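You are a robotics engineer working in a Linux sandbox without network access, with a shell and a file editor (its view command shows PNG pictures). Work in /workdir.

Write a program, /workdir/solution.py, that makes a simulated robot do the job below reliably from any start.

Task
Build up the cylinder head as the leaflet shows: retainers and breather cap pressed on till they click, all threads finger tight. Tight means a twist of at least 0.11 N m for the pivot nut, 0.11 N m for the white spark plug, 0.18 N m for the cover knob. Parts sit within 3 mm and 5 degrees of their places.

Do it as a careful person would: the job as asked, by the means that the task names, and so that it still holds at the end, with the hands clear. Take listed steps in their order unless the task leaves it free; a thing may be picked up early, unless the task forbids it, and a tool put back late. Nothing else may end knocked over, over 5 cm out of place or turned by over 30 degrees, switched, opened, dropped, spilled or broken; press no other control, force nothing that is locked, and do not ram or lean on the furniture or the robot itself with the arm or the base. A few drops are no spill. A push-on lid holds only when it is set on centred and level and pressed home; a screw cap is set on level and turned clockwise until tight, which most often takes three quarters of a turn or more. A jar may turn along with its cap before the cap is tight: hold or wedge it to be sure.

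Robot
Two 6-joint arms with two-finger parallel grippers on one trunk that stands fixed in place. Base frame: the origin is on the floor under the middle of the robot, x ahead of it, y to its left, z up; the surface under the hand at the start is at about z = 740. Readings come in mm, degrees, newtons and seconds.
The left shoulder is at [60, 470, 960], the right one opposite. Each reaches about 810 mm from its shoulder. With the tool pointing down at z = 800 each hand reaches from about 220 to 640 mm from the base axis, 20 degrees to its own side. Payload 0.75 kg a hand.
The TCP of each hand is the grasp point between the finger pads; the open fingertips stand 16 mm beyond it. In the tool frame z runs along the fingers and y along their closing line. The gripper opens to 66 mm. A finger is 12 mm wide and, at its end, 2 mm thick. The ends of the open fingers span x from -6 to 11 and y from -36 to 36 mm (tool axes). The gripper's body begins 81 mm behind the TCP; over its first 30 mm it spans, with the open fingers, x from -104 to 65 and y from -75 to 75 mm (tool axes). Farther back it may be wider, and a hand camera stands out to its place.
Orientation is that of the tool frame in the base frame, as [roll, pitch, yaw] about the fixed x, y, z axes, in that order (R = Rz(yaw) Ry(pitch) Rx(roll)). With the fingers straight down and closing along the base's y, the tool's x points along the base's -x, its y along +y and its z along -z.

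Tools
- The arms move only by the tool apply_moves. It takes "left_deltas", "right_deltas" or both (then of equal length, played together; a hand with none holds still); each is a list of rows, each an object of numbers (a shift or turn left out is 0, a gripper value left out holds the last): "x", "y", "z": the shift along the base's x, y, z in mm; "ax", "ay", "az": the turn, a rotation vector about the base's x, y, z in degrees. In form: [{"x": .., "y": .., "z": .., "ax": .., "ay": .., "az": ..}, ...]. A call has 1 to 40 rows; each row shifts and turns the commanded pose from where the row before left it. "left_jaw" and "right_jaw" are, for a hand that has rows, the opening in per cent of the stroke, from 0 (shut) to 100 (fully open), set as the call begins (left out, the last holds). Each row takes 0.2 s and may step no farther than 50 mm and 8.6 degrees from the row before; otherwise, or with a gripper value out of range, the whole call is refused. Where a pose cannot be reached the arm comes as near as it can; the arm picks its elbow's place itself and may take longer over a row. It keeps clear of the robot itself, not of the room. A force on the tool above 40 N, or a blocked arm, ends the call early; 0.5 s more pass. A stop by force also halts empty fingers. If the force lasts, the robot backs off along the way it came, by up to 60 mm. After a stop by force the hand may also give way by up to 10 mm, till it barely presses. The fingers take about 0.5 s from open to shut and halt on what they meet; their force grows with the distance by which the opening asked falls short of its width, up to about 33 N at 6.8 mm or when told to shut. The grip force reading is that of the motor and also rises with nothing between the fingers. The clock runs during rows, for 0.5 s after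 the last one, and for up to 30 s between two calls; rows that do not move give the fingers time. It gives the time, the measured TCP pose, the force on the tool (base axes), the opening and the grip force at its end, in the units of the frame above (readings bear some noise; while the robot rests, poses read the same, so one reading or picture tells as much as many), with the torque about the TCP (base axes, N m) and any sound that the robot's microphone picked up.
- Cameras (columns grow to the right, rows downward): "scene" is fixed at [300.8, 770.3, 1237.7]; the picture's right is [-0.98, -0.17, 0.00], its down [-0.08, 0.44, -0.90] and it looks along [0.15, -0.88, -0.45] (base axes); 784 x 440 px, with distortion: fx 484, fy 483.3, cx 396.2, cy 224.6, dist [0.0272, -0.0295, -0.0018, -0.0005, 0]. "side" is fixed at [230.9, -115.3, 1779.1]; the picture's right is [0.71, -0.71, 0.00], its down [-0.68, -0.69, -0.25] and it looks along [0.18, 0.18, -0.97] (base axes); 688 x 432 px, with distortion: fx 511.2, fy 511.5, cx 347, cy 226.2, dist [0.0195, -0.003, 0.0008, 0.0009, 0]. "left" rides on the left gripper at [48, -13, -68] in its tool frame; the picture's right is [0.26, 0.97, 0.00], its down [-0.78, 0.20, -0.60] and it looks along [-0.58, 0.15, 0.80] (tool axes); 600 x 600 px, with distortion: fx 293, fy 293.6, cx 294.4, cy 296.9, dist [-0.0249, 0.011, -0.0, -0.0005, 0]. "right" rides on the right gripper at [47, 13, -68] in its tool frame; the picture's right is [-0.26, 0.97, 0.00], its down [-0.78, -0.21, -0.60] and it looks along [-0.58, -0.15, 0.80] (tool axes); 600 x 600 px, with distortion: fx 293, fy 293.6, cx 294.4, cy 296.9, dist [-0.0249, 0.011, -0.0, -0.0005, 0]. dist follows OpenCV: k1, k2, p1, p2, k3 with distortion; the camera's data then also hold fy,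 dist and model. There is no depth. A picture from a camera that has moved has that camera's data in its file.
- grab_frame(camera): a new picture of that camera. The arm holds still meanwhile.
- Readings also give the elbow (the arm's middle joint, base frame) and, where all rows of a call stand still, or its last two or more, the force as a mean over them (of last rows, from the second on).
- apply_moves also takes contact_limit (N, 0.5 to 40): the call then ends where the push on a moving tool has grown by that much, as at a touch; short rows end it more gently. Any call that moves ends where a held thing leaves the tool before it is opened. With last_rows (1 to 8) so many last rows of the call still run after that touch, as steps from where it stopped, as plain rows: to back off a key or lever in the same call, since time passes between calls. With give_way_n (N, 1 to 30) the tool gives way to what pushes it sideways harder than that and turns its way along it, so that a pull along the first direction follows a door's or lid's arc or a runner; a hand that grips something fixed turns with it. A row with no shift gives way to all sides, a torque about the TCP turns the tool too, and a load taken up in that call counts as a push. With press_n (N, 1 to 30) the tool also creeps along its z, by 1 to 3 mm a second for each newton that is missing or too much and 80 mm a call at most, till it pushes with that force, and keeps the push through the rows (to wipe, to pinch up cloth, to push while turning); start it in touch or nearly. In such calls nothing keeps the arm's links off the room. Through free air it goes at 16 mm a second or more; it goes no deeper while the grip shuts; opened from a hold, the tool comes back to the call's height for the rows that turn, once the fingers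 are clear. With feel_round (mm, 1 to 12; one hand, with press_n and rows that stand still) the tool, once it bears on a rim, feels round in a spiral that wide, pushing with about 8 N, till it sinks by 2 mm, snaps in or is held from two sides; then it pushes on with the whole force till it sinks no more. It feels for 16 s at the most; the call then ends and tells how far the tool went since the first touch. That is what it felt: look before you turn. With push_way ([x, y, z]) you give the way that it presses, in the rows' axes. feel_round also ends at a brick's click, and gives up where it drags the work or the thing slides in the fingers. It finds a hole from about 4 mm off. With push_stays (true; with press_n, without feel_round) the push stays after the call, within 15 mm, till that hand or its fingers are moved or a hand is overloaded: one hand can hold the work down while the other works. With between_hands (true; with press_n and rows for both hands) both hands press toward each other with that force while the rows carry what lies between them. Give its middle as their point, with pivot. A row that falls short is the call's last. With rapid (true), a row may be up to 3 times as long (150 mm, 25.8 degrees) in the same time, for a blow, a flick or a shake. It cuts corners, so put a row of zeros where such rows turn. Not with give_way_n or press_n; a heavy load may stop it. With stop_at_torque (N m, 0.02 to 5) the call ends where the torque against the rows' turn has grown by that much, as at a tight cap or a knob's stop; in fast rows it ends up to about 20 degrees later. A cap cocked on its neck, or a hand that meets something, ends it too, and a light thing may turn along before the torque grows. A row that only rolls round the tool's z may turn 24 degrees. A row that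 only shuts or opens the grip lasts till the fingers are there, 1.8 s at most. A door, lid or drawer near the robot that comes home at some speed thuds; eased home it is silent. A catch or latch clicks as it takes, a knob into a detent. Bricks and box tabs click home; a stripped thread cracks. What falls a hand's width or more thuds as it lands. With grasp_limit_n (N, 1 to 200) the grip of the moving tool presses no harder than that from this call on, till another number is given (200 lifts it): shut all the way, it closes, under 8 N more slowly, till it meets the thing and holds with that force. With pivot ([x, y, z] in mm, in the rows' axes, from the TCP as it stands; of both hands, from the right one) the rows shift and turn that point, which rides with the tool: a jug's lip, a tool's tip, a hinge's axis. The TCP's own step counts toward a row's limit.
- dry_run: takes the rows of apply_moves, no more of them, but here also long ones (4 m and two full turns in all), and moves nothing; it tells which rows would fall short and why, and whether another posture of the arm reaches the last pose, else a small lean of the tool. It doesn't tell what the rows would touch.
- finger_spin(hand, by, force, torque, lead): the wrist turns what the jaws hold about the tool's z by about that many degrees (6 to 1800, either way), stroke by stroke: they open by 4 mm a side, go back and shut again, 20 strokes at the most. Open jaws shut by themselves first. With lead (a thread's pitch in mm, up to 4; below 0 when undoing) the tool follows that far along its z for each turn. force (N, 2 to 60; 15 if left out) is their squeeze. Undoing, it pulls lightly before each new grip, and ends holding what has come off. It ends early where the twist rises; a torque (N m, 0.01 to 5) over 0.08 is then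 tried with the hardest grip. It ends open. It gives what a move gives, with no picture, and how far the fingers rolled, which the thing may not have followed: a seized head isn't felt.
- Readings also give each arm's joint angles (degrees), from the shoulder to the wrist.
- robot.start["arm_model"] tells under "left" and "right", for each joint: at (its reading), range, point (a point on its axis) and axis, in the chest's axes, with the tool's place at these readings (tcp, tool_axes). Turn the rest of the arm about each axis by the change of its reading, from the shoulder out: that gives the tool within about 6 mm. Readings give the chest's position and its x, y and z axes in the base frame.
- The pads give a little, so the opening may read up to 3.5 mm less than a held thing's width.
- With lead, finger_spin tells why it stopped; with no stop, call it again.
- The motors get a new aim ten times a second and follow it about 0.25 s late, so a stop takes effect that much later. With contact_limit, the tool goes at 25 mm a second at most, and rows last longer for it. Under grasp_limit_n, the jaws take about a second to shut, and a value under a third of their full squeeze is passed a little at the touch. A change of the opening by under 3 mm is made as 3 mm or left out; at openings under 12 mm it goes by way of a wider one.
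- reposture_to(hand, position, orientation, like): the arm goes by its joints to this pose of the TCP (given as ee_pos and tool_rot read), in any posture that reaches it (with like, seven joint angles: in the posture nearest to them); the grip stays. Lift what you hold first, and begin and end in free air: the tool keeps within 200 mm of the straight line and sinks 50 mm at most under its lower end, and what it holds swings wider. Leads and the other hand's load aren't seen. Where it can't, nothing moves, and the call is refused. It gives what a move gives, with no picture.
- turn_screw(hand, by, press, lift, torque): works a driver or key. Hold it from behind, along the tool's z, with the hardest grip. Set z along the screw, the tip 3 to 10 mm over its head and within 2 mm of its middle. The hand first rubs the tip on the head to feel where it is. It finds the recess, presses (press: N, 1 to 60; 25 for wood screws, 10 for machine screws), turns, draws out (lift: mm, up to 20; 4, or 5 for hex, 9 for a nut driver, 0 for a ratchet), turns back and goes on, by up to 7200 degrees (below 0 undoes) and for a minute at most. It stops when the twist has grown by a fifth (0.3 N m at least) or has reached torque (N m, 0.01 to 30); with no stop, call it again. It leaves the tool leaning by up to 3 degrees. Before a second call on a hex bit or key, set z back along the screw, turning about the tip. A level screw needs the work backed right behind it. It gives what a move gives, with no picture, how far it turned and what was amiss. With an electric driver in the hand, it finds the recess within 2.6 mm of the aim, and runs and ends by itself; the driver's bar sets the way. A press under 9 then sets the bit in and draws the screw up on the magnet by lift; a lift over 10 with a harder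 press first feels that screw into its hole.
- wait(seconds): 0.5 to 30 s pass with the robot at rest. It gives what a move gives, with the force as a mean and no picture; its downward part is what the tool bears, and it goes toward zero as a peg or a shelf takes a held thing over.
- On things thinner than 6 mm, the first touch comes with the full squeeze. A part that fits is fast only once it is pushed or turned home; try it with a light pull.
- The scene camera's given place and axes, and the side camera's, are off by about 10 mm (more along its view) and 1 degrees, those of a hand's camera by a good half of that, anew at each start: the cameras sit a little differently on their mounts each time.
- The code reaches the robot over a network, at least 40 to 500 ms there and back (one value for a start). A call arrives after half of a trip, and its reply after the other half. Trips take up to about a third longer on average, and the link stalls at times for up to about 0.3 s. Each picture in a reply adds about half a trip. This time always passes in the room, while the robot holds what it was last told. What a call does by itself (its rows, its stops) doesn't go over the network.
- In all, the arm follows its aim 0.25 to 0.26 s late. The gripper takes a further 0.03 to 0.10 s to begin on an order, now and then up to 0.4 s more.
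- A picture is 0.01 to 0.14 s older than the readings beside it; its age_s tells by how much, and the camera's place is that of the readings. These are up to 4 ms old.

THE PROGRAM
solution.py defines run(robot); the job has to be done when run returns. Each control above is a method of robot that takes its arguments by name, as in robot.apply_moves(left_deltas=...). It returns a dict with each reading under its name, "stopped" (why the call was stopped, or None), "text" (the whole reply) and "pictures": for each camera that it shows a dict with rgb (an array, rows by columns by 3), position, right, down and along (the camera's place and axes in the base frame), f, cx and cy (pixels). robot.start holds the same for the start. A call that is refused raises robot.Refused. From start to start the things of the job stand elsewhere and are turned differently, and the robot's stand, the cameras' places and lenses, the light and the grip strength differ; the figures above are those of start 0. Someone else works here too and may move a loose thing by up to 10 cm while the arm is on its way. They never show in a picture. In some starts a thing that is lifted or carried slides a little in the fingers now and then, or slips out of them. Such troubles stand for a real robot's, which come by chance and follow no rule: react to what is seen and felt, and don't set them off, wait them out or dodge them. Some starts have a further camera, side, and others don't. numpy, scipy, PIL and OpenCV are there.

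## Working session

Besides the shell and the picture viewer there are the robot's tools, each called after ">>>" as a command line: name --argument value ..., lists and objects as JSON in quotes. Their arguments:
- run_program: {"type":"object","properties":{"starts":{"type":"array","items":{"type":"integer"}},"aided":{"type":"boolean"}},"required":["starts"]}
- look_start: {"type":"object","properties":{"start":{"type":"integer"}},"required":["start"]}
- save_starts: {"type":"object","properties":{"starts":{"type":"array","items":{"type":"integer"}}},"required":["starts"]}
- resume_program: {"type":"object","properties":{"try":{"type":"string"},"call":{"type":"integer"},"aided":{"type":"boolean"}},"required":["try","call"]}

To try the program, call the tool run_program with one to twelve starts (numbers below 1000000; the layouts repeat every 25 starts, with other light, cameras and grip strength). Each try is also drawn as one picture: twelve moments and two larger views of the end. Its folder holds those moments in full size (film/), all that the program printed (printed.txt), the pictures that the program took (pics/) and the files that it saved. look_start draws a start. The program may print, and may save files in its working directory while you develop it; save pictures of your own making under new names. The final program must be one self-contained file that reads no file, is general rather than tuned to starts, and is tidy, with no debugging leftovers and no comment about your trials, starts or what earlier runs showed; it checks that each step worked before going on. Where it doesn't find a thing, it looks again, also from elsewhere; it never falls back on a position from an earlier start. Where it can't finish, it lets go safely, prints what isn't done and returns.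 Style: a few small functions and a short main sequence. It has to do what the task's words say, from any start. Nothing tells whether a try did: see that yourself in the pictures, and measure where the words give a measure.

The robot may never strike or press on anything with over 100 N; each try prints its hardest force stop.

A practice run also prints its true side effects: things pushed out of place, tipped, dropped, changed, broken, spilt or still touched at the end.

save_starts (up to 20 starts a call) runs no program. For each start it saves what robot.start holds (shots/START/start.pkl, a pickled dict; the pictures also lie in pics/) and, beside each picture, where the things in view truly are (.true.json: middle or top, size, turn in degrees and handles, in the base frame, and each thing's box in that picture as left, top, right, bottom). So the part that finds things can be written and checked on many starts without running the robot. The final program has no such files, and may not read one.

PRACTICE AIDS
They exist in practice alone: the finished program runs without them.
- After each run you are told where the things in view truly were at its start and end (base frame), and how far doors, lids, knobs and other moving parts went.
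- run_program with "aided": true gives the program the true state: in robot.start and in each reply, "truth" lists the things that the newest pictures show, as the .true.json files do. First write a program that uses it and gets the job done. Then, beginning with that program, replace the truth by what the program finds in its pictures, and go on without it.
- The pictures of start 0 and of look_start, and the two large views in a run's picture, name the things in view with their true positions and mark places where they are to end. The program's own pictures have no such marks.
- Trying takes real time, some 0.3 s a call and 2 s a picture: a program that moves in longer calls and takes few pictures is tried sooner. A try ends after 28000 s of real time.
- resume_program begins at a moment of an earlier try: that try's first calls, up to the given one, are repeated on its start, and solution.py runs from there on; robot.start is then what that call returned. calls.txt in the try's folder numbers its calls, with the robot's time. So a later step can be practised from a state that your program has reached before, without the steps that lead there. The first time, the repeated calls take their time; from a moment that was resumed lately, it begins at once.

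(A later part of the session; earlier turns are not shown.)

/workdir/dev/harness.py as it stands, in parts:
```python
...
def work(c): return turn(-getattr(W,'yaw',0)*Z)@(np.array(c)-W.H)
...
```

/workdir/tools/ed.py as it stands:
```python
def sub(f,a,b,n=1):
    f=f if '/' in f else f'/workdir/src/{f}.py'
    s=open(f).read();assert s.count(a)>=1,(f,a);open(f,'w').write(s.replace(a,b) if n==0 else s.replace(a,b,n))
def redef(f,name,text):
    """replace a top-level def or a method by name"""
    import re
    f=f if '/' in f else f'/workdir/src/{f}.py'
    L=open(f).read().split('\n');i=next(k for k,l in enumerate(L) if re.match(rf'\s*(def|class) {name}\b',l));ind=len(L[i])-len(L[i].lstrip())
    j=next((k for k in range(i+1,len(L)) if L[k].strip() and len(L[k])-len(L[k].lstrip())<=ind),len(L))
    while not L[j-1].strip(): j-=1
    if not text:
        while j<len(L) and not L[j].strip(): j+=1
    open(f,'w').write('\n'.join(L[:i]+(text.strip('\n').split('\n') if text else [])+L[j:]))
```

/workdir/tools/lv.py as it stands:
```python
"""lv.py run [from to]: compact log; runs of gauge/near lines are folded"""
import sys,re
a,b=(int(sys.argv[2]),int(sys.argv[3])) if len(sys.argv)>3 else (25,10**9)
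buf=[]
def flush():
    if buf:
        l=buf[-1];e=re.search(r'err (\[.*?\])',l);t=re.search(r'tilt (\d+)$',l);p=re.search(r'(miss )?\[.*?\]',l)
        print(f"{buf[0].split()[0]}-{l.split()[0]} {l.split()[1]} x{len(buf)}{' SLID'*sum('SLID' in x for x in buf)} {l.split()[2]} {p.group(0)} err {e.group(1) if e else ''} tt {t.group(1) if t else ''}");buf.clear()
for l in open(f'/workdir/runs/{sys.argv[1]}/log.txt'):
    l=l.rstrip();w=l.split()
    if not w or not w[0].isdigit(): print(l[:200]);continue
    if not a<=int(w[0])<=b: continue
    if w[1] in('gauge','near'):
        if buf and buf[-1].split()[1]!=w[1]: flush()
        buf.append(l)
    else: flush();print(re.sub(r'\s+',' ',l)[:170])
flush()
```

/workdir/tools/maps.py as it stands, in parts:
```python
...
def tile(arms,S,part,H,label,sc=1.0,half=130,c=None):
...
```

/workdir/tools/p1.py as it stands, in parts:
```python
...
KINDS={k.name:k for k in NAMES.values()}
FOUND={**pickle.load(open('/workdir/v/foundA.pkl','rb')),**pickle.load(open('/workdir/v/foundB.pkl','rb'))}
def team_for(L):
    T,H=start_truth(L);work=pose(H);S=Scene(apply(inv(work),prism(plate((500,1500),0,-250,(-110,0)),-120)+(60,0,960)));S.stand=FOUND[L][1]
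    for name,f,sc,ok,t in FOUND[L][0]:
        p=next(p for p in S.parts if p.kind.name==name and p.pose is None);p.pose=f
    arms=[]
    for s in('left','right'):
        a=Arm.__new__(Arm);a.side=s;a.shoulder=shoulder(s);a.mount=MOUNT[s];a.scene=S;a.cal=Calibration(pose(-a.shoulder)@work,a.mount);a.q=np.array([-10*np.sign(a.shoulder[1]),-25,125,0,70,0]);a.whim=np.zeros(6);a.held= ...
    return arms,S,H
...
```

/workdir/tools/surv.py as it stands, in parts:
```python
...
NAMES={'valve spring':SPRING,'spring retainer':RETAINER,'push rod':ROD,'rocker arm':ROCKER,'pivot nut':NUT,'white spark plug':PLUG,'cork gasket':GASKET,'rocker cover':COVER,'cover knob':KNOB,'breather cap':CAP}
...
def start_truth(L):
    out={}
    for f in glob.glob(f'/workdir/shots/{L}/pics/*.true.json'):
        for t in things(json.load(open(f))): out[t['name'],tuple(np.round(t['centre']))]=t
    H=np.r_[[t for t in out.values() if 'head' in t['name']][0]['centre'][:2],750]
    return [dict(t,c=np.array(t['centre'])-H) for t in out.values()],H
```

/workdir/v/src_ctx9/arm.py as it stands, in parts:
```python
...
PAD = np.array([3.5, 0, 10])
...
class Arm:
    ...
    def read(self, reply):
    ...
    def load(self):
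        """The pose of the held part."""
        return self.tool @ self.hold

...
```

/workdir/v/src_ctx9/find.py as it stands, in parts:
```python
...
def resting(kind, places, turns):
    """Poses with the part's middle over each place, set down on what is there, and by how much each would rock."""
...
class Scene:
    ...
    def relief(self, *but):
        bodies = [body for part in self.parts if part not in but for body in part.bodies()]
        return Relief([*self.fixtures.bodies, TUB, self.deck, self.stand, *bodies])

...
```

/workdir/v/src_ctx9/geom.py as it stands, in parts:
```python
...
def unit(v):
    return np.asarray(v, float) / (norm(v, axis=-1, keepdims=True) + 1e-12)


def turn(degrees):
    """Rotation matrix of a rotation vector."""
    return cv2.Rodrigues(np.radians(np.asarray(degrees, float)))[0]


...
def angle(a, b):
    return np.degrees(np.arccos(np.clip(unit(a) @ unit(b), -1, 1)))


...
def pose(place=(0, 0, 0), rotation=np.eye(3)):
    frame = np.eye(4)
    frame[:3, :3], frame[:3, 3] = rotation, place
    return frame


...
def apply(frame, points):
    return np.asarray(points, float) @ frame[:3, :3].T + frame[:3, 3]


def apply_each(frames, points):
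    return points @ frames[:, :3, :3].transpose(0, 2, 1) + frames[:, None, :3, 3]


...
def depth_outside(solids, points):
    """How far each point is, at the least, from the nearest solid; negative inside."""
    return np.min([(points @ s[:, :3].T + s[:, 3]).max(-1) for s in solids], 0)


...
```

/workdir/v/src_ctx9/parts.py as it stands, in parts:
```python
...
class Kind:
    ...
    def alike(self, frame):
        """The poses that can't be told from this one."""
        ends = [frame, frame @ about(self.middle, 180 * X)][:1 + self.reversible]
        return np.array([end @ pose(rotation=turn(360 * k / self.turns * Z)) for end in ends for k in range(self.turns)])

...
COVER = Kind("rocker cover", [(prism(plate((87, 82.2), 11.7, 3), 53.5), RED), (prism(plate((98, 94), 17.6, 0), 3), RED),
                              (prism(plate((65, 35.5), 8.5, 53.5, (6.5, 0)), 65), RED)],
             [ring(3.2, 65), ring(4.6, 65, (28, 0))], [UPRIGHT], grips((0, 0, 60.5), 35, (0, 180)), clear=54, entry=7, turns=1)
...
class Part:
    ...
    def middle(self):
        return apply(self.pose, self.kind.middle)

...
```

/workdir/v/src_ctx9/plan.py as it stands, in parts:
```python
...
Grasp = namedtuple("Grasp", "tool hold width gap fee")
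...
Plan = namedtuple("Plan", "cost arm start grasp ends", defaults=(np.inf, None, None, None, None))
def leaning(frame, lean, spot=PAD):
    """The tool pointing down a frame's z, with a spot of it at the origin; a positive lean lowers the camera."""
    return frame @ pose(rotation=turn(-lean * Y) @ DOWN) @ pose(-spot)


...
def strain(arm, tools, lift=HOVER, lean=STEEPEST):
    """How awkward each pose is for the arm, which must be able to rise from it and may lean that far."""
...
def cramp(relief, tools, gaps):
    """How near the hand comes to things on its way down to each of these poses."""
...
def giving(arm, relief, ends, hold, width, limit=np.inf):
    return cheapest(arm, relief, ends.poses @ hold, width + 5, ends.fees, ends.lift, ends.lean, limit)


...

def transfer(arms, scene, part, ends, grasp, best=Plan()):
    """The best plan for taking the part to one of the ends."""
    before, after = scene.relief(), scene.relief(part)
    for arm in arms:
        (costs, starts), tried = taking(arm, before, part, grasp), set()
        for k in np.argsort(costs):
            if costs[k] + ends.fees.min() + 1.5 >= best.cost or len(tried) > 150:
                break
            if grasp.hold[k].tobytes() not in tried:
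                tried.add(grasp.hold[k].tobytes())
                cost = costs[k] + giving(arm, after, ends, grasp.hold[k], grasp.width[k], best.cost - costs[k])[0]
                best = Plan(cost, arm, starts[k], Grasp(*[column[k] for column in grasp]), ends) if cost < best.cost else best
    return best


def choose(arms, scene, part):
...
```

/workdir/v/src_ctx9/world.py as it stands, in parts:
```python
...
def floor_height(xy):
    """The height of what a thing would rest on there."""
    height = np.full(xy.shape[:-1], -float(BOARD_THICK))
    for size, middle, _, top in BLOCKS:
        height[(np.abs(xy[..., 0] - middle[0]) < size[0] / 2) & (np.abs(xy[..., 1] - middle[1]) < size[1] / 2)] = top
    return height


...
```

```bash
cd /workdir; python - <<'E'
import sys; sys.path[:0]=['/workdir/tools']
from p1 import *
for L in sorted(FOUND):
    T,H=start_truth(L);o=[]
    for name,f,sc,ok,t in FOUND[L][0]:
        k=KINDS[name];m=apply(f,k.middle);c=[x for x in T if NAMES.get(x['name']) is k];d=min(norm(x['c']-m) for x in c) if c else -1
        if not ok or d>5: o.append(f"{name.split()[-1]} {m.round()} sc {sc:.2f} ok {ok} d0 {d:.0f} {t['c'].round() if t else None}")
    print(L,o)
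E
cat tools/f2.py | head -40; cat tools/fall.sh
```

```text
0 []
1 ['nut [-93. 370.  -1.] sc 0.30 ok False d0 2 [-95. 370.   0.]']
2 []
3 []
4 []
5 []
6 []
7 ['cover [  94. -334.   31.] sc 0.25 ok False d0 1 [  94. -333.   32.]', 'knob [201. -40.  -3.] sc 0.18 ok False d0 28 [173. -43.  -1.]']
8 []
9 []
10 ['knob [195. -38.  -3.] sc 0.27 ok False d0 62 [180.  23.  -1.]']
11 []
13 ['nut [-36. 394.  -3.] sc 0.33 ok False d0 3 [-36. 391.  -3.]']
15 ['arm [129. 199.   3.] sc 0.33 ok False d0 4 [130. 198.   6.]', 'knob [134.   6.   3.] sc 0.30 ok False d0 4 [131.   7.   5.]']
16 ['knob [133. -90.   4.] sc 0.23 ok False d0 3 [134. -87.   5.]']
17 ['knob [   5. -195.   14.] sc 0.19 ok False d0 14 [  12. -182.   15.]']
18 ['knob [106.  27.   9.] sc 0.33 ok False d0 4 [109.  24.  10.]']
19 ['arm [132. 193.  -1.] sc 0.29 ok False d0 3 [134. 192.   1.]']
20 ['plug [215. 250.   0.] sc 0.02 ok False d0 397 [ 82. 270.   7.]']
21 []
22 ['cover [ 123. -303.   32.] sc 0.23 ok False d0 2 [ 122. -302.   33.]']
23 []
24 ['nut [-150.  387.   -0.] sc 0.29 ok False d0 3 [-150.  385.   -2.]']
import sys; sys.path[:0]=['/workdir/tools']
from surv import *
INV={v:k for k,v in NAMES.items()}
out={}
for L in map(int,sys.argv[2:]):
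    t0=time.time();P,T=survey(L);S=Scene(prism(plate((500,1300),0,-50,(-520,0)),90));S.place_leaflet(P);S.locate([p for p in S.parts if not p.perched],P);o=[];F=[]
    for part in S.parts:
        kind,f=part.kind,part.pose
        if kind is ROD: continue
        w=INV[kind].split()[-1][:4]
        if f is None: o.append(w+' NONE');continue
        c=apply(f,kind.middle);t=min((t for t in T if t['name'] in NAMES),key=lambda t:norm(t['c']-c));ok=t['name']==INV[kind] and norm(t['c']-c)<25
        a=angle(f[:3,2],Z);da=min(abs(a-t['tilt']),abs(180-a-t['tilt']) if kind.reversible else 999)
        bad=norm(t['c']-c)>3 or da>10
        if kind.turns==1 and t['tilt']<30: dy=(bearing(f[:,0])-t['yaw']-90+180)%360-180;bad|=abs(dy)>8
        if bad or not ok or part.score<.15: o.append(f"{w} {part.score:.2f}"+((f"?{norm(t['c']-c):.1f}/{a:.0f}:{t['tilt']}"+(f"/y{dy:.0f}" if kind.turns==1 and t['tilt']<30 else '') if bad else '') if ok else f"XX({t['name'].split()[-1][:4]})" if norm(t['c']-c)<40 else f"XX({c[0]:.0f},{c[1]:.0f})"))
        F.append((kind.name,f,part.score,ok and not bad,t))
    out[L]=F,S.leaflet;print(L,' | '.join(o),f'{time.time()-t0:.0f}s',flush=True)
pickle.dump(out,open(f'/workdir/v/found{sys.argv[1]}.pkl','wb'))
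export OMP_NUM_THREADS=1 OPENBLAS_NUM_THREADS=1; cd /workdir; (python3 tools/f2.py A 0 1 2 3 4 5 6 7 8 9 10 11 > v/fa.txt 2>&1 &  python3 tools/f2.py B 13 15 16 17 18 19 20 21 22 23 24 > v/fb.txt 2>&1; wait); cat v/fa.txt v/fb.txt | sed 's/leaf \[[^]]*\]//'
```

```bash
cd /workdir; python - <<'E'
import sys; sys.path[:0]=['/workdir/tools']
from ed import *
redef('plan','grasps','''
def span(kind, tools, margin):
    """How wide the fingers must be, at each of these poses in the part's frame, to keep a margin from it."""
    skin = kind.shape.skin[:, :3]
    x, y, z = apply_each(inv(tools), np.vstack([skin[::1 + len(skin) // 700], kind.hull])).transpose(2, 0, 1)
    back = (15 - z).clip(0)
    swept = (z < 15 + margin) & (x > -1.3 - 0.36 * back - margin) & (x < 8.4 + 0.19 * back + margin)
    return 2 * (np.where(swept, np.abs(y) - 0.1 * back, 0).max(1) + margin)


@cache
def grasps(kind, askew=False):
    """The ways to take a part in which both fingers bite, and touch it only where they should; as one Grasp of arrays."""
    leans = np.array([leaning(np.eye(4), lean, PAD + back * Z) for back in (0, 2.2, 4.5) for lean in range(-180, 180, 9)])
    slants = (0, 10, -10, 20, -20, 32, -32, 46, -46, 60, -60)
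    skews = list(itertools.product(slants[:5], [0], slants) if kind.turns < 3 else itertools.product(slants, [0], [0]))
    found = []
    for grip in kind.grips:
        holds = grip.frame @ leans
        snug = np.flatnonzero(span(kind, holds, 0) < grip.width + 4)
        pads = np.array([[(x, side * (grip.width / 2 - 3), z) for x in (0, 3.5, 7) for z in (13.8, 11)] for side in (1, -1)])
        for skew in skews if askew else skews[:1]:
            tools = grip.frame @ pose(rotation=turn(skew)) @ leans[snug]
            bite = np.max([depth_outside(kind.shape.solids, apply_each(tools, pad)).min(1) for pad in pads], 0)
            gaps, fee = span(kind, tools, 1.5).clip(grip.width + 3), grip.fee + 50 * np.tanh(norm(skew) / 45) ** 2 + abs(skew[0]) / 3
            for k, more in itertools.product(np.flatnonzero((bite < 0.3) & (gaps < STROKE - 4)), (9, 4)):
                found.append((tools[k], holds[snug[k]], grip.width, min(gaps[k] + more, STROKE), fee + snug[k] // 40))
    return Grasp(*map(np.array, zip(*found)))
''')
s=open('/workdir/src/plan.py').read();s=s.replace('@cache\ndef span','def span');open('/workdir/src/plan.py','w').write(s)
redef('plan','taking','''
def takings(arm, relief, part, grasp):
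    """The cost, the part's pose and the grasp's number for each way in which the arm can take it, the cheap ones first."""
    starts, count = part.kind.alike(part.pose), len(grasp.fee)
    tools = (starts[:, None] @ grasp.tool).reshape(-1, 4, 4)
    costs, ready = strain(arm, tools) + np.tile(grasp.fee, len(starts)), []
    order = np.argsort(costs)[:np.isfinite(costs).sum()]
    for n in range(0, len(order), 400):
        batch, bound = order[n:n + 400], costs[order[n + 400]] + 1.5 if n + 400 < len(order) else np.inf
        ready = sorted([*ready, *zip(costs[batch] + cramp(relief, tools[batch], grasp.gap[batch % count]), batch)])
        yield from ((cost, starts[k // count], k % count) for cost, k in ready if cost < bound)
        ready = [(cost, k) for cost, k in ready if bound <= cost < np.inf]
''')
redef('plan','transfer','''
def transfer(arms, scene, part, ends, grasp, best=Plan()):
    """The best plan for taking the part to one of the ends."""
    before, after = scene.relief(), scene.relief(part)
    for arm in arms:
        tried = set()
        for cost, start, k in takings(arm, before, part, grasp):
            if cost + ends.fees.min() + 1.5 >= best.cost or len(tried) > 150:
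                break
            if grasp.hold[k].tobytes() not in tried:
                tried.add(grasp.hold[k].tobytes())
                cost += giving(arm, after, ends, grasp.hold[k], grasp.width[k], best.cost - cost)[0]
                best = Plan(cost, arm, start, Grasp(*[column[k] for column in grasp]), ends) if cost < best.cost else best
    return best
''')
E
cat > tools/pull.py <<'E'
"""pull.py L...: cheapest taking of each far part, with the board pulled various ways"""
import sys; sys.path[:0]=['/workdir/tools']
from p1 import *
import world,find
def shifted(L,d):
    arms,S,H=team_for(L);d=np.r_[d,0.]
    for a in arms: a.cal.work=a.cal.work@pose(d)
    S.stand=S.stand-d;S.deck=S.deck-d
    for p in S.parts:
        if p.pose is not None and not p.perched and norm(d):
            m=p.middle()
            if floor_height(m)<0 or apply(p.pose,p.kind.hull)[:,2].min()<-7:
                k=p.kind;R=p.pose[:3,:3];rest=min(k.rests,key=lambda r:norm(r[2]-R[2]) if k.turns<3 else min(abs(r[2,2]-e[2,2]) for e in k.alike(p.pose)))
                up=R[2];want=rest[2] if k.turns<3 else (np.sign(up[2])*Z if abs(rest[2,2])>.9 else unit(up*(1,1,0))*np.hypot(*rest[2,:2])+rest[2,2]*Z)
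                p.pose=resting(k,(m-d)[None,:2],(R@turn(unit(np.cross(want,up))*angle(want,up)))[None])[0][0]
    return arms,S,H
def take_cost(arms,S,part):
    rel=S.relief();return min(next(takings(a,rel,part,grasps(part.kind,True)),(999,))[0] for a in arms)
if __name__=='__main__':
  for L in map(int,sys.argv[1:]):
    rows={};t0=time.time()
    for d in((0,0),(-40,0),(-28,28),(-28,-28)):
        arms,S,H=shifted(L,d)
        far=[n for n,p in enumerate(team_for(L)[1].parts) if p.pose is not None and not p.perched and p.middle()[0]>75 and p.kind is not COVER]
        early={n:take_cost(arms,S,S.parts[n]) for n in far}
        for n,p in enumerate(S.parts):
            if n in far: rows.setdefault(n,[]).append((early[n],take_cost(arms,S,p)))
            p.pose=p.goal
    print(L,H[:2].round(),f'{time.time()-t0:.0f}s',*[f"\n     {n} {S.parts[n].kind.name.split()[-1]:9s}"+'  '.join(f'{a:3.0f}/{b:3.0f}' for a,b in r) for n,r in rows.items() if np.max(r)>35],flush=True)
E
export OMP_NUM_THREADS=1 OPENBLAS_NUM_THREADS=1; (python tools/pull.py 0 1 2 3 4 5 6 7 8 9 10 11 > v/ra.txt 2>&1 & python tools/pull.py 13 15 16 17 18 19 20 21 22 23 24 > v/rb.txt 2>&1; wait); cat v/ra.txt v/rb.txt
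```

```text
0 [505.   0.] 9s 
     3 retainer 999/999   35/ 35   33/ 33  999/999
1 [ 455. -150.] 7s 
     7 arm      999/999  999/ 19  999/ 19   17/ 17
2 [ 455. -200.] 7s 
     14 cap      999/999    7/  7   11/ 11    8/  8
3 [405. 100.] 9s 
     10 plug      46/ 46   10/ 10   10/ 10   10/ 10 
     14 cap      999/999    7/  7    8/  8    9/  9
4 [ 505. -150.] 11s 
     3 retainer 999/999  999/999  999/999  999/999 
     10 plug      59/ 59   45/ 45   46/ 46   46/ 46
5 [ 455. -150.] 5s
6 [ 455. -150.] 8s 
     3 retainer 999/999   10/ 10  999/999   10/ 10
7 [ 455. -100.] 7s
8 [455. -50.] 10s 
     3 retainer 999/999   19/ 19   17/ 17  999/999 
     7 arm       42/ 14   36/  9  999/ 10   37/  9
9 [455. -50.] 9s
10 [455. -50.] 7s 
     13 knob     999/999  999/999  999/999  999/999
11 [ 405. -200.] 5s
13 [455.  50.] 7s 
     13 knob     999/ 26   19/ 19   26/ 26   18/ 17
15 [455. -50.] 9s 
     13 knob     999/999   59/ 62   19/ 23  999/999 
     14 cap      999/999  999/999  999/999  999/999
16 [455. -50.] 8s 
     3 retainer 999/999   11/ 11   11/ 11  999/999 
     7 arm       36/ 22   18/ 14   22/ 14   16/ 14
17 [405. 100.] 15s 
     10 plug      41/ 41   16/ 16   26/ 26   15/ 15 
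     14 cap       41/ 24   12/ 15   13/ 15   16/ 16
18 [455.   0.] 9s 
     3 retainer 999/999    8/  8    7/  7    9/  9 
     13 knob     999/999   17/ 17   50/ 46   15/ 15
19 [ 455. -250.] 8s 
     7 arm      999/ 66   32/ 21   22/ 21  999/ 22 
     14 cap        9/ 86    6/  9    9/ 14    6/  9
20 [ 455. -200.] 6s 
     10 plug     999/999  999/999  999/999  999/999
21 [ 405. -100.] 13s 
     3 retainer 999/999  999/999   10/ 10   42/ 42
22 [ 455. -150.] 10s 
     7 arm      999/999   53/ 22  999/ 10   39/ 39 
     10 plug      39/ 39    7/  7   12/ 12   12/ 12
23 [455.  50.] 7s
24 [ 455. -150.] 8s 
     1 spring   999/999   32/ 32  999/999   49/ 49
```

```bash
cd /workdir; ls shots/3/pics shots/17/pics; python - <<'E'
import cv2,numpy as np,glob
ims=[]
for f in ['shots/3/pics/000_scene.png','shots/21/pics/000_scene.png','start0/pics/000_side.png']+glob.glob('shots/11/pics/*side.png')[:1]+glob.glob('shots/21/pics/*side.png')[:1]+glob.glob('shots/17/pics/*side.png')[:1]:
    im=cv2.imread(f)
    if im is not None: ims.append(cv2.resize(im,(900,520)))
ims=ims[:4];ims+=[ims[0]*0]*(4-len(ims))
cv2.imwrite('v/a.png',np.vstack([np.hstack(ims[:2]),np.hstack(ims[2:4])]))
E
```

```text
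shots/17/pics:
000_left.json
000_left.png
000_left.true.json
000_right.json
000_right.png
000_right.true.json
000_scene.json
000_scene.png
000_scene.true.json
000_side.json
000_side.png
000_side.true.json

shots/3/pics:
000_left.json
000_left.png
000_left.true.json
000_right.json
000_right.png
000_right.true.json
000_scene.json
000_scene.png
000_scene.true.json
000_side.json
000_side.png
000_side.true.json
```

View /workdir/v/a.png

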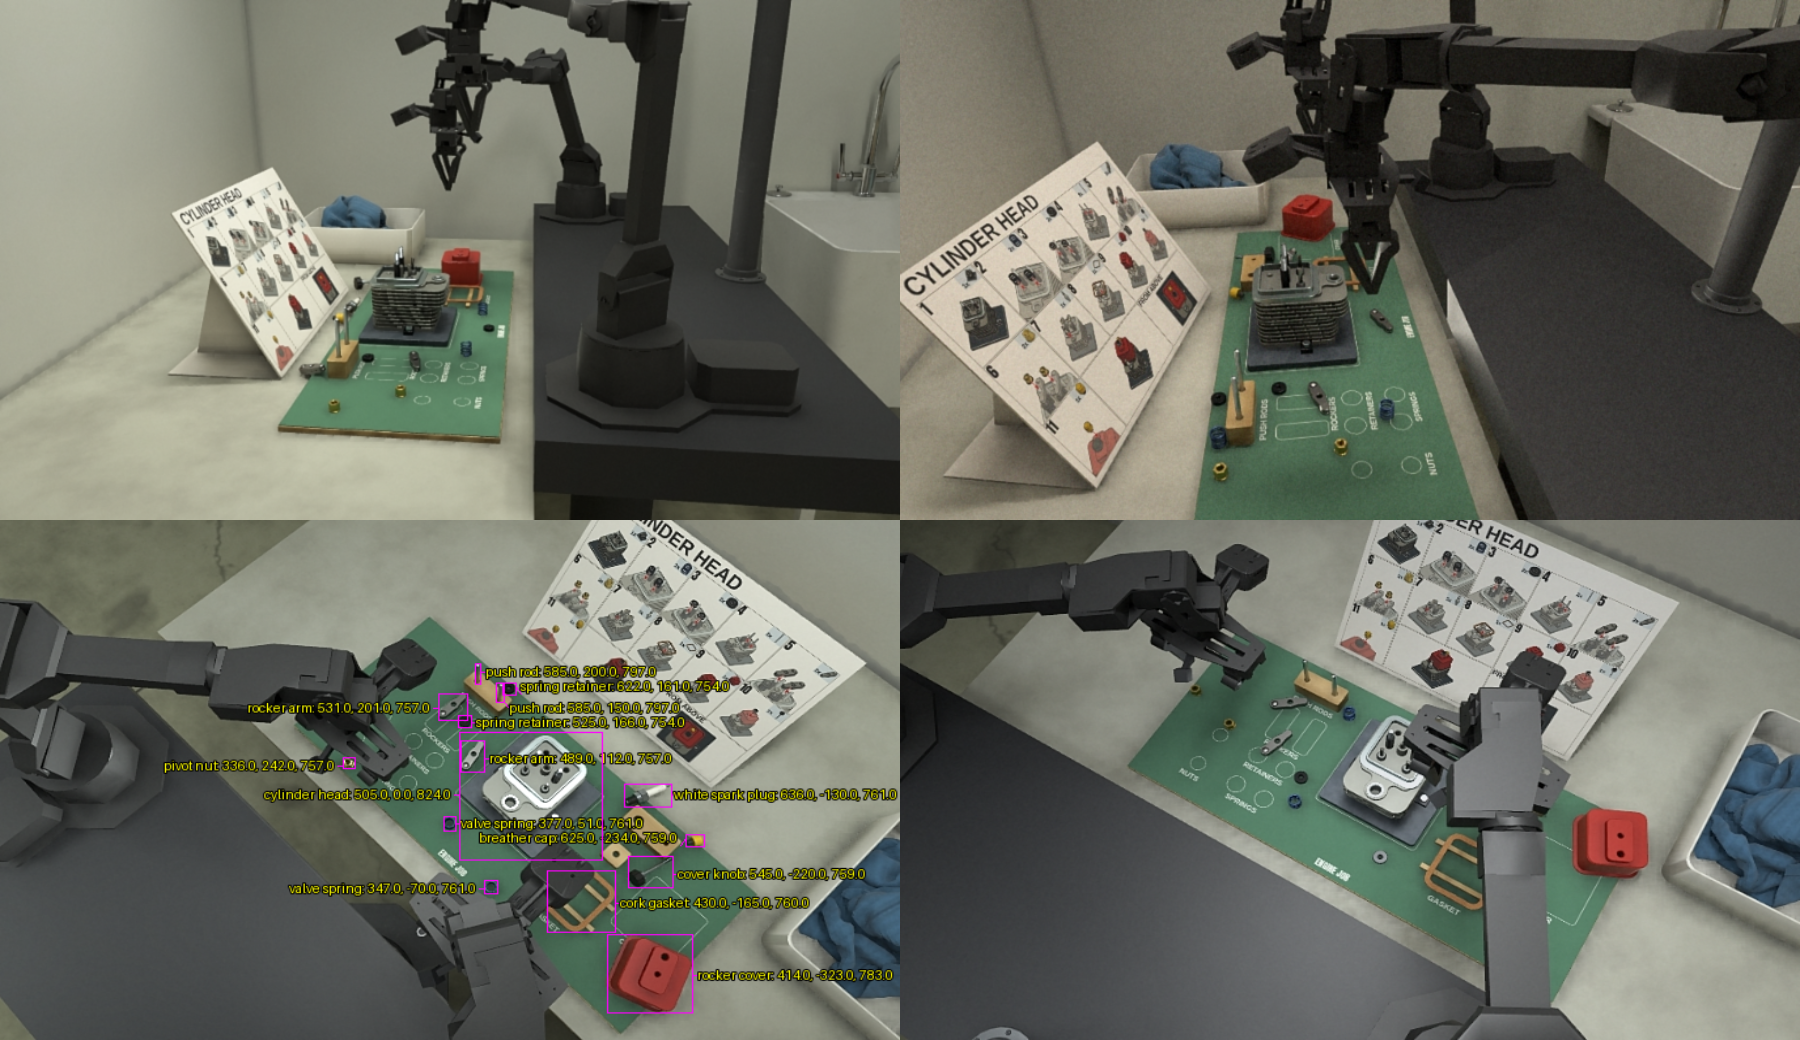

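```bash
cd /workdir; python tools/lv.py 023_start30 296 330 | cut -c1-190; cat > tools/calls.py <<'E'
"""calls.py run a b: raw calls"""
import sys,pickle,numpy as np
np.set_printoptions(suppress=True,linewidth=220,precision=1)
L=pickle.load(open(f'/workdir/runs/{sys.argv[1]}/log.pkl','rb'));n=L[0].get('first',0) if L[0]['name']=='note' else 0
for e in L:
    if e['name']=='note': continue
    n+=1
    if int(sys.argv[2])<=n<=int(sys.argv[3]) and e['name']!='grab_frame':
        a=e.get('args') or e.get('kw');r=e['reply'];s=a.get('hand') or ('left' if 'left_deltas' in a else 'right');rows=a.get(s+'_deltas',[])
        R=np.array([[x.get(k,0) for k in('x','y','z','ax','ay','az')] for x in rows]).reshape(-1,6)
        print(n,e['name'][:6],s[0],len(rows),R.sum(0),{k:(round(v,1) if isinstance(v,float) else v) for k,v in a.items() if 'delt' not in k and k not in('hand','position','orientation','like')},'->',np.array(r.get(s+'_joint angles',[0]*7))[[0,1,3,4,5,6]],r.get(s+'_ee_pos'),'F',r.get(s+'_force'),r.get(s+'_finger_gap'),(r.get('stopped') or '')[:40],r.get('heard') or '')
E
cat dev/rec.py; python tools/calls.py 023_start30 310 326 | cut -c1-260; grep -n "force on" runs/023_start36/log.txt runs/023_start42/log.txt | cut -c1-220
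```

```text
296-304 gauge x5 1.00 [ 46.3   0.2 161.9] err [1.3 1.  3.9] tt 1
304 caught [ 46.1 -1.2 176.4] roll 101.0 F [-3.5, -0.6, 6.8] T [-0.02, 0.18, -0.1] gap 16.6
306-312 gauge x4 1.00 [ 46.   -0.5 162.8] err [1.  0.6 3.8] tt 1
312 caught [ 45.8 -1.5 177.3] roll 101.0 F [5.4, 7.4, 7.2] T [0.17, 0.06, -0.12] gap 16.6
314-314 gauge x1 1.00 [ 46.   -2.1 171.9] err [1.  1.  3.9] tt 1
314 !! SETBACK cap the breather cap does not go in F [4.7, 3.0, -3.2] T [-0.07, -0.02, 0.11] gap 16.6
323 == cap#14 placed=False t=532 real=1221 cpu=139
323 plan cap right cost 7 lean 9 w 17.5 gap 29.5 final True tilt 9
325 !! SETBACK cap the breather cap is not where it was F [-11.6, -7.9, -4.4] T [0.13, -0.06, -0.07] gap 65.5 thud, thud, thud
328 == cap#14 placed=False t=545 real=1239 cpu=141
import pickle,time
class Rec:
    """Wraps the robot and logs every call."""
    def __init__(s,robot): s._r=robot;s.start=robot.start;s.Refused=robot.Refused;s.log=[];s.truth=robot.start.get('truth')
    def __getattr__(s,name):
        f=getattr(s._r,name)
        def call(**k):
            t=time.time();r=f(**k)
            s.log.append(dict(name=name,args=k,real=time.time()-t,reply={a:b for a,b in r.items() if a!='pictures'}));return r
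        return call
    def note(s,**k): s.log.append(dict(name='note',**k))
    def save(s): pickle.dump(s.log,open('log.pkl','wb'))
311 apply_ r 4 [ -1.6  -6.2 -22.4  -2.4   0.8   1.2] {} -> [ 23.4  28.9  78.2  36.4  62.6 101. ] [504.3, -163.4, 941.7] F [5.4, 7.4, 7.2] 16.6  
313 apply_ r 3 [ 2.7  7.2 38.9  2.5 -2.6 -0.3] {} -> [ 23.4  28.4  77.2  35.7  64.2 101.8] [503.6, -164.4, 950.5] F [4.7, 3.0, -3.2] 16.6  
315 apply_ r 2 [ -1.3  -1.8 -10.1  -0.6   0.7   0.3] {} -> [ 23.2  28.3  77.5  35.8  64.2 101.4] [503.0, -165.3, 950.7] F [0.0, -1.0, -0.5] 16.6  
316 apply_ r 3 [0 0 0 0 0 0] {'right_jaw': 0.0} -> [ 23.2  28.3  77.5  35.8  64.2 101.4] [503.1, -165.4, 950.8] F [0.1, 1.2, -0.1] 16.6  
317 apply_ r 2 [-0.1  0.9 18.4  0.5 -0.8  0.2] {} -> [ 23.2  27.9  76.5  35.6  65.6 101.8] [502.2, -165.3, 958.7] F [0.4, -0.1, -5.3] 16.6  
318 apply_ r 2 [ -1.8  -0.3 -10.1  -0.4   0.8   0.5] {} -> [ 23.2  27.9  76.8  35.6  65.3 101.4] [502.6, -165.5, 957.8] F [7.1, 3.0, 1.1] 16.6  
319 apply_ r 3 [0 0 0 0 0 0] {'right_jaw': 0.0} -> [ 23.2  27.8  76.8  35.6  65.3 101.4] [502.5, -165.6, 957.8] F [7.7, 3.4, 1.3] 16.6  
320 apply_ r 2 [ 1.  -0.  17.1  0.4 -1.1  0.1] {} -> [ 23.2  27.5  75.9  35.5  66.6 101.7] [501.3, -165.6, 965.5] F [1.6, 1.5, -4.5] 16.6  
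321 apply_ r 2 [ -2.   -0.4 -10.4  -0.3   0.9   0.5] {} -> [ 23.2  27.4  76.   35.5  66.5 101.3] [501.7, -165.7, 965.6] F [8.0, 3.8, 1.3] 16.6  
322 apply_ r 3 [0 0 0 0 0 0] {'right_jaw': 0.0} -> [ 23.1  27.4  76.   35.5  66.5 101.3] [501.7, -165.8, 965.5] F [6.5, 3.2, 0.8] 16.6  
323 apply_ r 2 [ 0.9  0.  18.   0.3 -1.2  0.2] {} -> [ 23.1  27.2  74.9  35.4  67.7 101.7] [501.5, -165.1, 973.1] F [1.1, 1.3, -4.7] 16.6  
324 apply_ r 26 [ -6.7  15.   36.3 -26.9 -63.5 134.2] {'right_jaw': 100.0} -> [ 32.9  33.3  48.8   7.7  89.8 -26. ] [498.5, -154.3, 1023.1] F [-11.6, -7.9, -4.4] 65.5  thud, thud, thud
326 apply_ r 3 [0 0 0 0 0 0] {'right_jaw': 0.0} -> [ 32.9  33.4  48.7   7.6  89.9 -26. ] [498.5, -154.5, 1023.5] F [-8.0, -4.4, -2.8] 0.0  
runs/023_start36/log.txt:509:868 !! SETBACK spring stopped in row 3 (right hand): the force on the tool passed its limit at 41 N (the readings are from after the F [-11.5, -2.6, 8.0] T [-0.21, 0.34, -0.21] gap 15.6  
runs/023_start42/log.txt:282:482 !! SETBACK spring stopped in row 5 (left hand): the force on the tool passed its limit at 40 N (the readings are from after the  F [2.1, -1.1, -0.1] T [0.07, 0.02, -0.08] gap 17.9  
```

```bash
cd /workdir; grep -n "== nut" runs/023_start34/log.txt | head -3; a=$(grep "== nut" runs/023_start34/log.txt | head -1 | cut -d' ' -f1); awk -v a=$a '$1>=a && $1<=a+30' runs/023_start34/log.txt | cut -c1-230; for s in 26 36 42; do a=$(grep "== nut" runs/023_start$s/log.txt | head -1 | cut -d' ' -f1); echo $s;  awk -v a=$a '$1>=a && $1<=a+40' runs/023_start$s/log.txt | grep -B3 inspect | head -4| cut -c1-230; done
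```

```text
586:1050 == nut#8 placed=False t=1176 real=2614 cpu=181
601:1080 == nut#8 placed=False t=1221 real=2695 cpu=187
609:1092 == nut#8 placed=False t=1234 real=2715 cpu=190
1050  inspect 0.64 True [ 17.5  19.7 128.7] tilt 0.4 yaw 1 |true [ 20.  19. 135.] err [-0.5  0.8  0.3] yaw 0 tilt 0
1050 == nut#8 placed=False t=1176 real=2614 cpu=181
1050  plan nut left cost 11 lean 27 w 13.5 gap 25.5 final True tilt 27
1053  confirm [ 81.5 262.    0.1] tilt 0.0 yaw 130 0.63 |true [ 81. 261.   7.] err [ 0.5  1.  -0.6] yaw 38 tilt 0
1055   near 0.97 miss [ 0.5 -2.1  1.1] |true [ 81. 261.   7.] err [ 0.5  0.5 -0.6] yaw 38 tilt 0
1057   near 0.85 miss [-1.  -1.5  0.9] |true [ 81. 261.   7.] err [ 0.5 -0.4 -0.9] yaw 38 tilt 0
1059   near 0.86 miss [-0.5 -0.9  0.2] |true [ 81. 261.   7.] err [ 0.4 -0.9 -1.1] yaw 38 tilt 0
1062   gauge 0.94  [ 83.4 259.3  37.8] tilt 2.2 yaw -110 dhold [-0.  0.  0.] [0. 0. 0.] gap 13.3 |true [ 83. 259.  45.] err [ 0.4  0.5 -0.9] yaw 39 tilt 0
1064   gauge 0.89  [ 17.1  20.1 166.2] tilt 0.4 yaw -60 dhold [ 0.   0.  -0.1] [-0.1 -0.1  0. ] gap 13.3 |true [ 16.  20. 174.] err [ 1.1  0.1 -1.5] yaw 89 tilt 2
1066   gauge 0.88  [ 17.4  20.8 150.5] tilt 1.1 yaw -60 dhold [ 0.   0.  -0.1] [-0.1 -0.1  0.1] gap 13.3 |true [ 16.  20. 158.] err [ 1.5  0.7 -1.2] yaw 89 tilt 3
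1068   gauge 0.90  [ 17.8  20.3 147.8] tilt 1.0 yaw -60 dhold [ 0.1  0.  -0.2] [-0.  -0.   0.1] gap 13.3 |true [ 17.  20. 155.] err [ 0.9  0.2 -0.9] yaw 89 tilt 3
1070   gauge 0.90  [ 17.2  20.7 149.4] tilt 1.2 yaw -60 dhold [-0.   0.  -0.1] [-0.   0.   0.1] gap 13.3 |true [ 16.  20. 157.] err [ 1.3  0.6 -1.3] yaw 89 tilt 3
1072   gauge 0.92  [ 18.4  20.3 151.6] tilt 0.7 yaw -60 dhold [ 0.   0.  -0.1] [-0.1 -0.1  0.1] gap 13.3 |true [ 17.  20. 159.] err [ 1.5  0.3 -1.1] yaw 89 tilt 3
1074   gauge 0.90  [ 17.1  22.8 147.9] tilt 1.3 yaw -60 dhold [-0.1  0.  -0.1] [-0.1  0.1  0.1] gap 13.3 |true [ 16.  22. 155.] err [ 1.2  0.7 -0.8] yaw 89 tilt 3
1078  inspect 0.56 False [ 10.6  22.6 154.9] tilt 3.1 yaw -62 |true [  4. 104.   7.] err [  6.7 -81.7 154.2] yaw -167 tilt 180
1078 !! SETBACK nut the pivot nut does not sit right F [-11.9, 12.9, -3.4] T [-0.09, -0.07, -0.06] gap 19.4  
1080 == nut#8 placed=False t=1221 real=2695 cpu=187
1080  plan nut left cost 8 lean 27 w 13.5 gap 25.5 final True tilt 24
26
1289  inspect 0.79 True [ 17.5  20.  129. ] tilt 0.7 yaw 0 |true [ 20.  20. 135.] err [-0.5 -0.1  0.7] yaw 0 tilt 0
--
1313   gauge 0.78  [ 17.9  18.9 151.8] tilt 0.8 yaw -61 dhold [ 0.2  0.  -0.2] [ 0.2  0.5 -0.1] gap 13.3 |true [ 18.  19. 159.] err [-0.  -0.1 -0.9] yaw 89 tilt 2
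1315   gauge 0.76  [ 17.8  20.5 150.2] tilt 1.4 yaw -60 dhold [ 0.2  0.1 -0.2] [ 0.3  0.9 -0.1] gap 13.3 |true [ 18.  20. 158.] err [-0.   0.4 -1.5] yaw 89 tilt 3
36
968  inspect 0.73 True [ 17.9 -20.1 129.2] tilt 1.6 yaw 0 |true [ 20. -20. 135.] err [-0.  -0.2  0.8] yaw 0 tilt 0
--
983   gauge 0.81  [ 18.3 -19.8 166.8] tilt 1.4 yaw 1 dhold [-0.1 -0.  -0.4] [-0.  -1.   0.2] gap 14.7 |true [ 19. -19. 173.] err [-0.9 -0.8  0.1] yaw 151 tilt 1
985   gauge 0.79  [ 18.  -20.1 151.1] tilt 1.7 yaw -1 dhold [-0.1 -0.   0. ] [-0.1  0.5  0.2] gap 14.7 |true [ 19. -19. 157.] err [-0.8 -1.   0.4] yaw 150 tilt 1
42
976  inspect 0.80 True [ 17.7  20.2 129. ] tilt 1.6 yaw 0 |true [ 20.  21. 135.] err [-0.3 -0.6  0.6] yaw 0 tilt 0
--
987   gauge 0.97  [ 14.5  17.8 166.2] tilt 1.3 yaw -105 dhold [0.2 0.  0.2] [ 0.1 -0.9 -0.1] gap 13.3 |true [ 14.  18. 173.] err [ 0.6 -0.1 -0.5] yaw -16 tilt 4
989   gauge 0.95  [ 18.6  19.9 152.7] tilt 0.9 yaw -105 dhold [ 0.2 -0.   0.2] [ 0.  -0.5 -0.1] gap 13.3 |true [ 18.  20. 160.] err [ 0.6 -0.2 -1. ] yaw -15 tilt 5
```

```bash
cd /workdir; python tools/lv.py 023_start36 855 872 | cut -c1-190;  python tools/calls.py 023_start36 864 869 | cut -c1-260; python tools/lv.py 023_start42 470 486 | cut -c1-190;  python tools/calls.py 023_start42 478 483 | cut -c1-260; for s in 26 36 42; do a=$(grep "== nut" runs/023_start$s/log.txt | head -1 | cut -d' ' -f1); echo $s;  awk -v a=$a '$1>=a && $1<=a+40' runs/023_start$s/log.txt | grep -A40 "confirm" | grep -B2 -m1 inspect | cut -c1-230; done
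```

```text
856-866 gauge x6 SLID 0.52 [ -8.1 -17.2 133.5] err [-9.1  0.8  3. ] tt 9
868 !! SETBACK spring stopped in row 3 (right hand): the force on the tool passed its limit at 41 N (the readings are from after the F [-11.5, -2.6, 8.0] T [-0.21, 0.34, 
865 apply_ r 2 [ 1.9 -2.1 -1.7  0.6  0.5  0.3] {} -> [ 41.7  10.8 116.2 -28.1  32.1  72.3] [416.6, -219.2, 886.0] F [-20.3, -6.0, 21.1] 15.6  
867 apply_ r 3 [ -0.9  -3.5 -15.8  -0.9   0.7  -0.2] {} -> [ 41.8  10.8 116.3 -29.2  31.6  73.5] [417.9, -218.7, 886.6] F [-5.2, -1.8, 4.8] 15.6 stopped in row 3 (right hand): the force 
868 repost r 0 [0. 0. 0. 0. 0. 0.] {} -> [ 41.7  10.8 116.3 -29.1  31.5  73.2] [417.9, -218.6, 886.6] F [-11.5, -2.6, 8.0] 15.6  
869 apply_ r 3 [0 0 0 0 0 0] {'right_jaw': 0.0} -> [ 41.8  10.8 116.4 -29.3  31.5  73.6] [418.1, -218.6, 886.6] F [-8.7, -2.0, 10.9] 15.6  
470-472 gauge x2 SLID 0.88 [ -4.2  20.4 103. ] err [ 0.2 -0.3  4.4] tt 2
472 caught [ -3.4 20.1 110.7] roll -41.6 F [3.9, -3.5, 16.1] T [-0.01, -0.07, 0.02] gap 18.4
474-480 gauge x4 0.96 [ -5.   23.1 118.3] err [1.2 0.  4.8] tt 4
482 !! SETBACK spring stopped in row 5 (left hand): the force on the tool passed its limit at 40 N (the readings are from after the F [2.1, -1.1, -0.1] T [0.07, 0.02, -0.
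486-486 gauge x1 0.88 [-159.6  -22.7   44. ] err [ 0.2 -0.8  3.3] tt 10
479 apply_ l 3 [  0.8  -0.3 -12.2   0.3   0.4  -0.3] {} -> [36.4 41.2 62.6 21.3 91.3 38.8] [407.3, 124.0, 895.1] F [-5.0, 3.8, 0.7] 17.9  
481 apply_ l 5 [  0.3   3.7 -29.4   1.6   0.1   0.5] {} -> [36.7 42.1 63.6 20.9 88.8 38.4] [409.0, 121.6, 880.5] F [-3.0, 1.3, -0.1] 17.9 stopped in row 5 (left hand): the force  
482 repost l 0 [0. 0. 0. 0. 0. 0.] {} -> [36.7 42.1 63.6 20.9 88.8 38.4] [409.0, 121.6, 880.5] F [2.1, -1.1, -0.1] 17.9  
483 apply_ l 3 [0 0 0 0 0 0] {'left_jaw': 0.0} -> [36.7 42.1 63.6 20.9 88.8 38.4] [408.9, 121.6, 880.5] F [1.8, -1.3, 1.0] 17.9  
26
1315   gauge 0.76  [ 17.8  20.5 150.2] tilt 1.4 yaw -60 dhold [ 0.2  0.1 -0.2] [ 0.3  0.9 -0.1] gap 13.3 |true [ 18.  20. 158.] err [-0.   0.4 -1.5] yaw 89 tilt 3
1317   gauge 0.82  [ 17.1  21.2 145.6] tilt 1.5 yaw -61 dhold [ 0.1 -0.  -0.2] [-0.  -0.9  0. ] gap 13.3 |true [ 18.  20. 153.] err [-0.8  1.3 -1.1] yaw 88 tilt 0
1321  inspect 0.85 True [ 18.3  20.2 145.2] tilt 1.4 yaw -62 |true [ 18.  20. 153.] err [ 0.2  0.3 -1.5] yaw 88 tilt 0
36
985   gauge 0.79  [ 18.  -20.1 151.1] tilt 1.7 yaw -1 dhold [-0.1 -0.   0. ] [-0.1  0.5  0.2] gap 14.7 |true [ 19. -19. 157.] err [-0.8 -1.   0.4] yaw 150 tilt 1
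987   gauge 0.76  [ 17.4 -20.3 146.7] tilt 1.6 yaw -1 dhold [ 0.1  0.2 -0.8] [ 0.1  0.1 -0.4] gap 13.7 |true [ 18. -20. 153.] err [-0.5 -0.2 -0. ] yaw 148 tilt 0
991  inspect 0.94 True [ 17.8 -20.1 146.6] tilt 1.0 yaw -2 |true [ 18. -20. 153.] err [-0.3 -0.1 -0.1] yaw 148 tilt 0
42
989   gauge 0.95  [ 18.6  19.9 152.7] tilt 0.9 yaw -105 dhold [ 0.2 -0.   0.2] [ 0.  -0.5 -0.1] gap 13.3 |true [ 18.  20. 160.] err [ 0.6 -0.2 -1. ] yaw -15 tilt 5
991   gauge 0.96  [ 18.2  20.8 145.7] tilt 1.4 yaw -105 dhold [-0.3 -0.  -0. ] [-0.  -0.2  0.1] gap 13.3 |true [ 18.  20. 153.] err [ 0.3  0.6 -1. ] yaw -14 tilt 0
995  inspect 0.97 True [ 18.   21.1 147.3] tilt 1.1 yaw -103 |true [ 18.  20. 153.] err [0.1 1.  0.6] yaw -13 tilt 0
```

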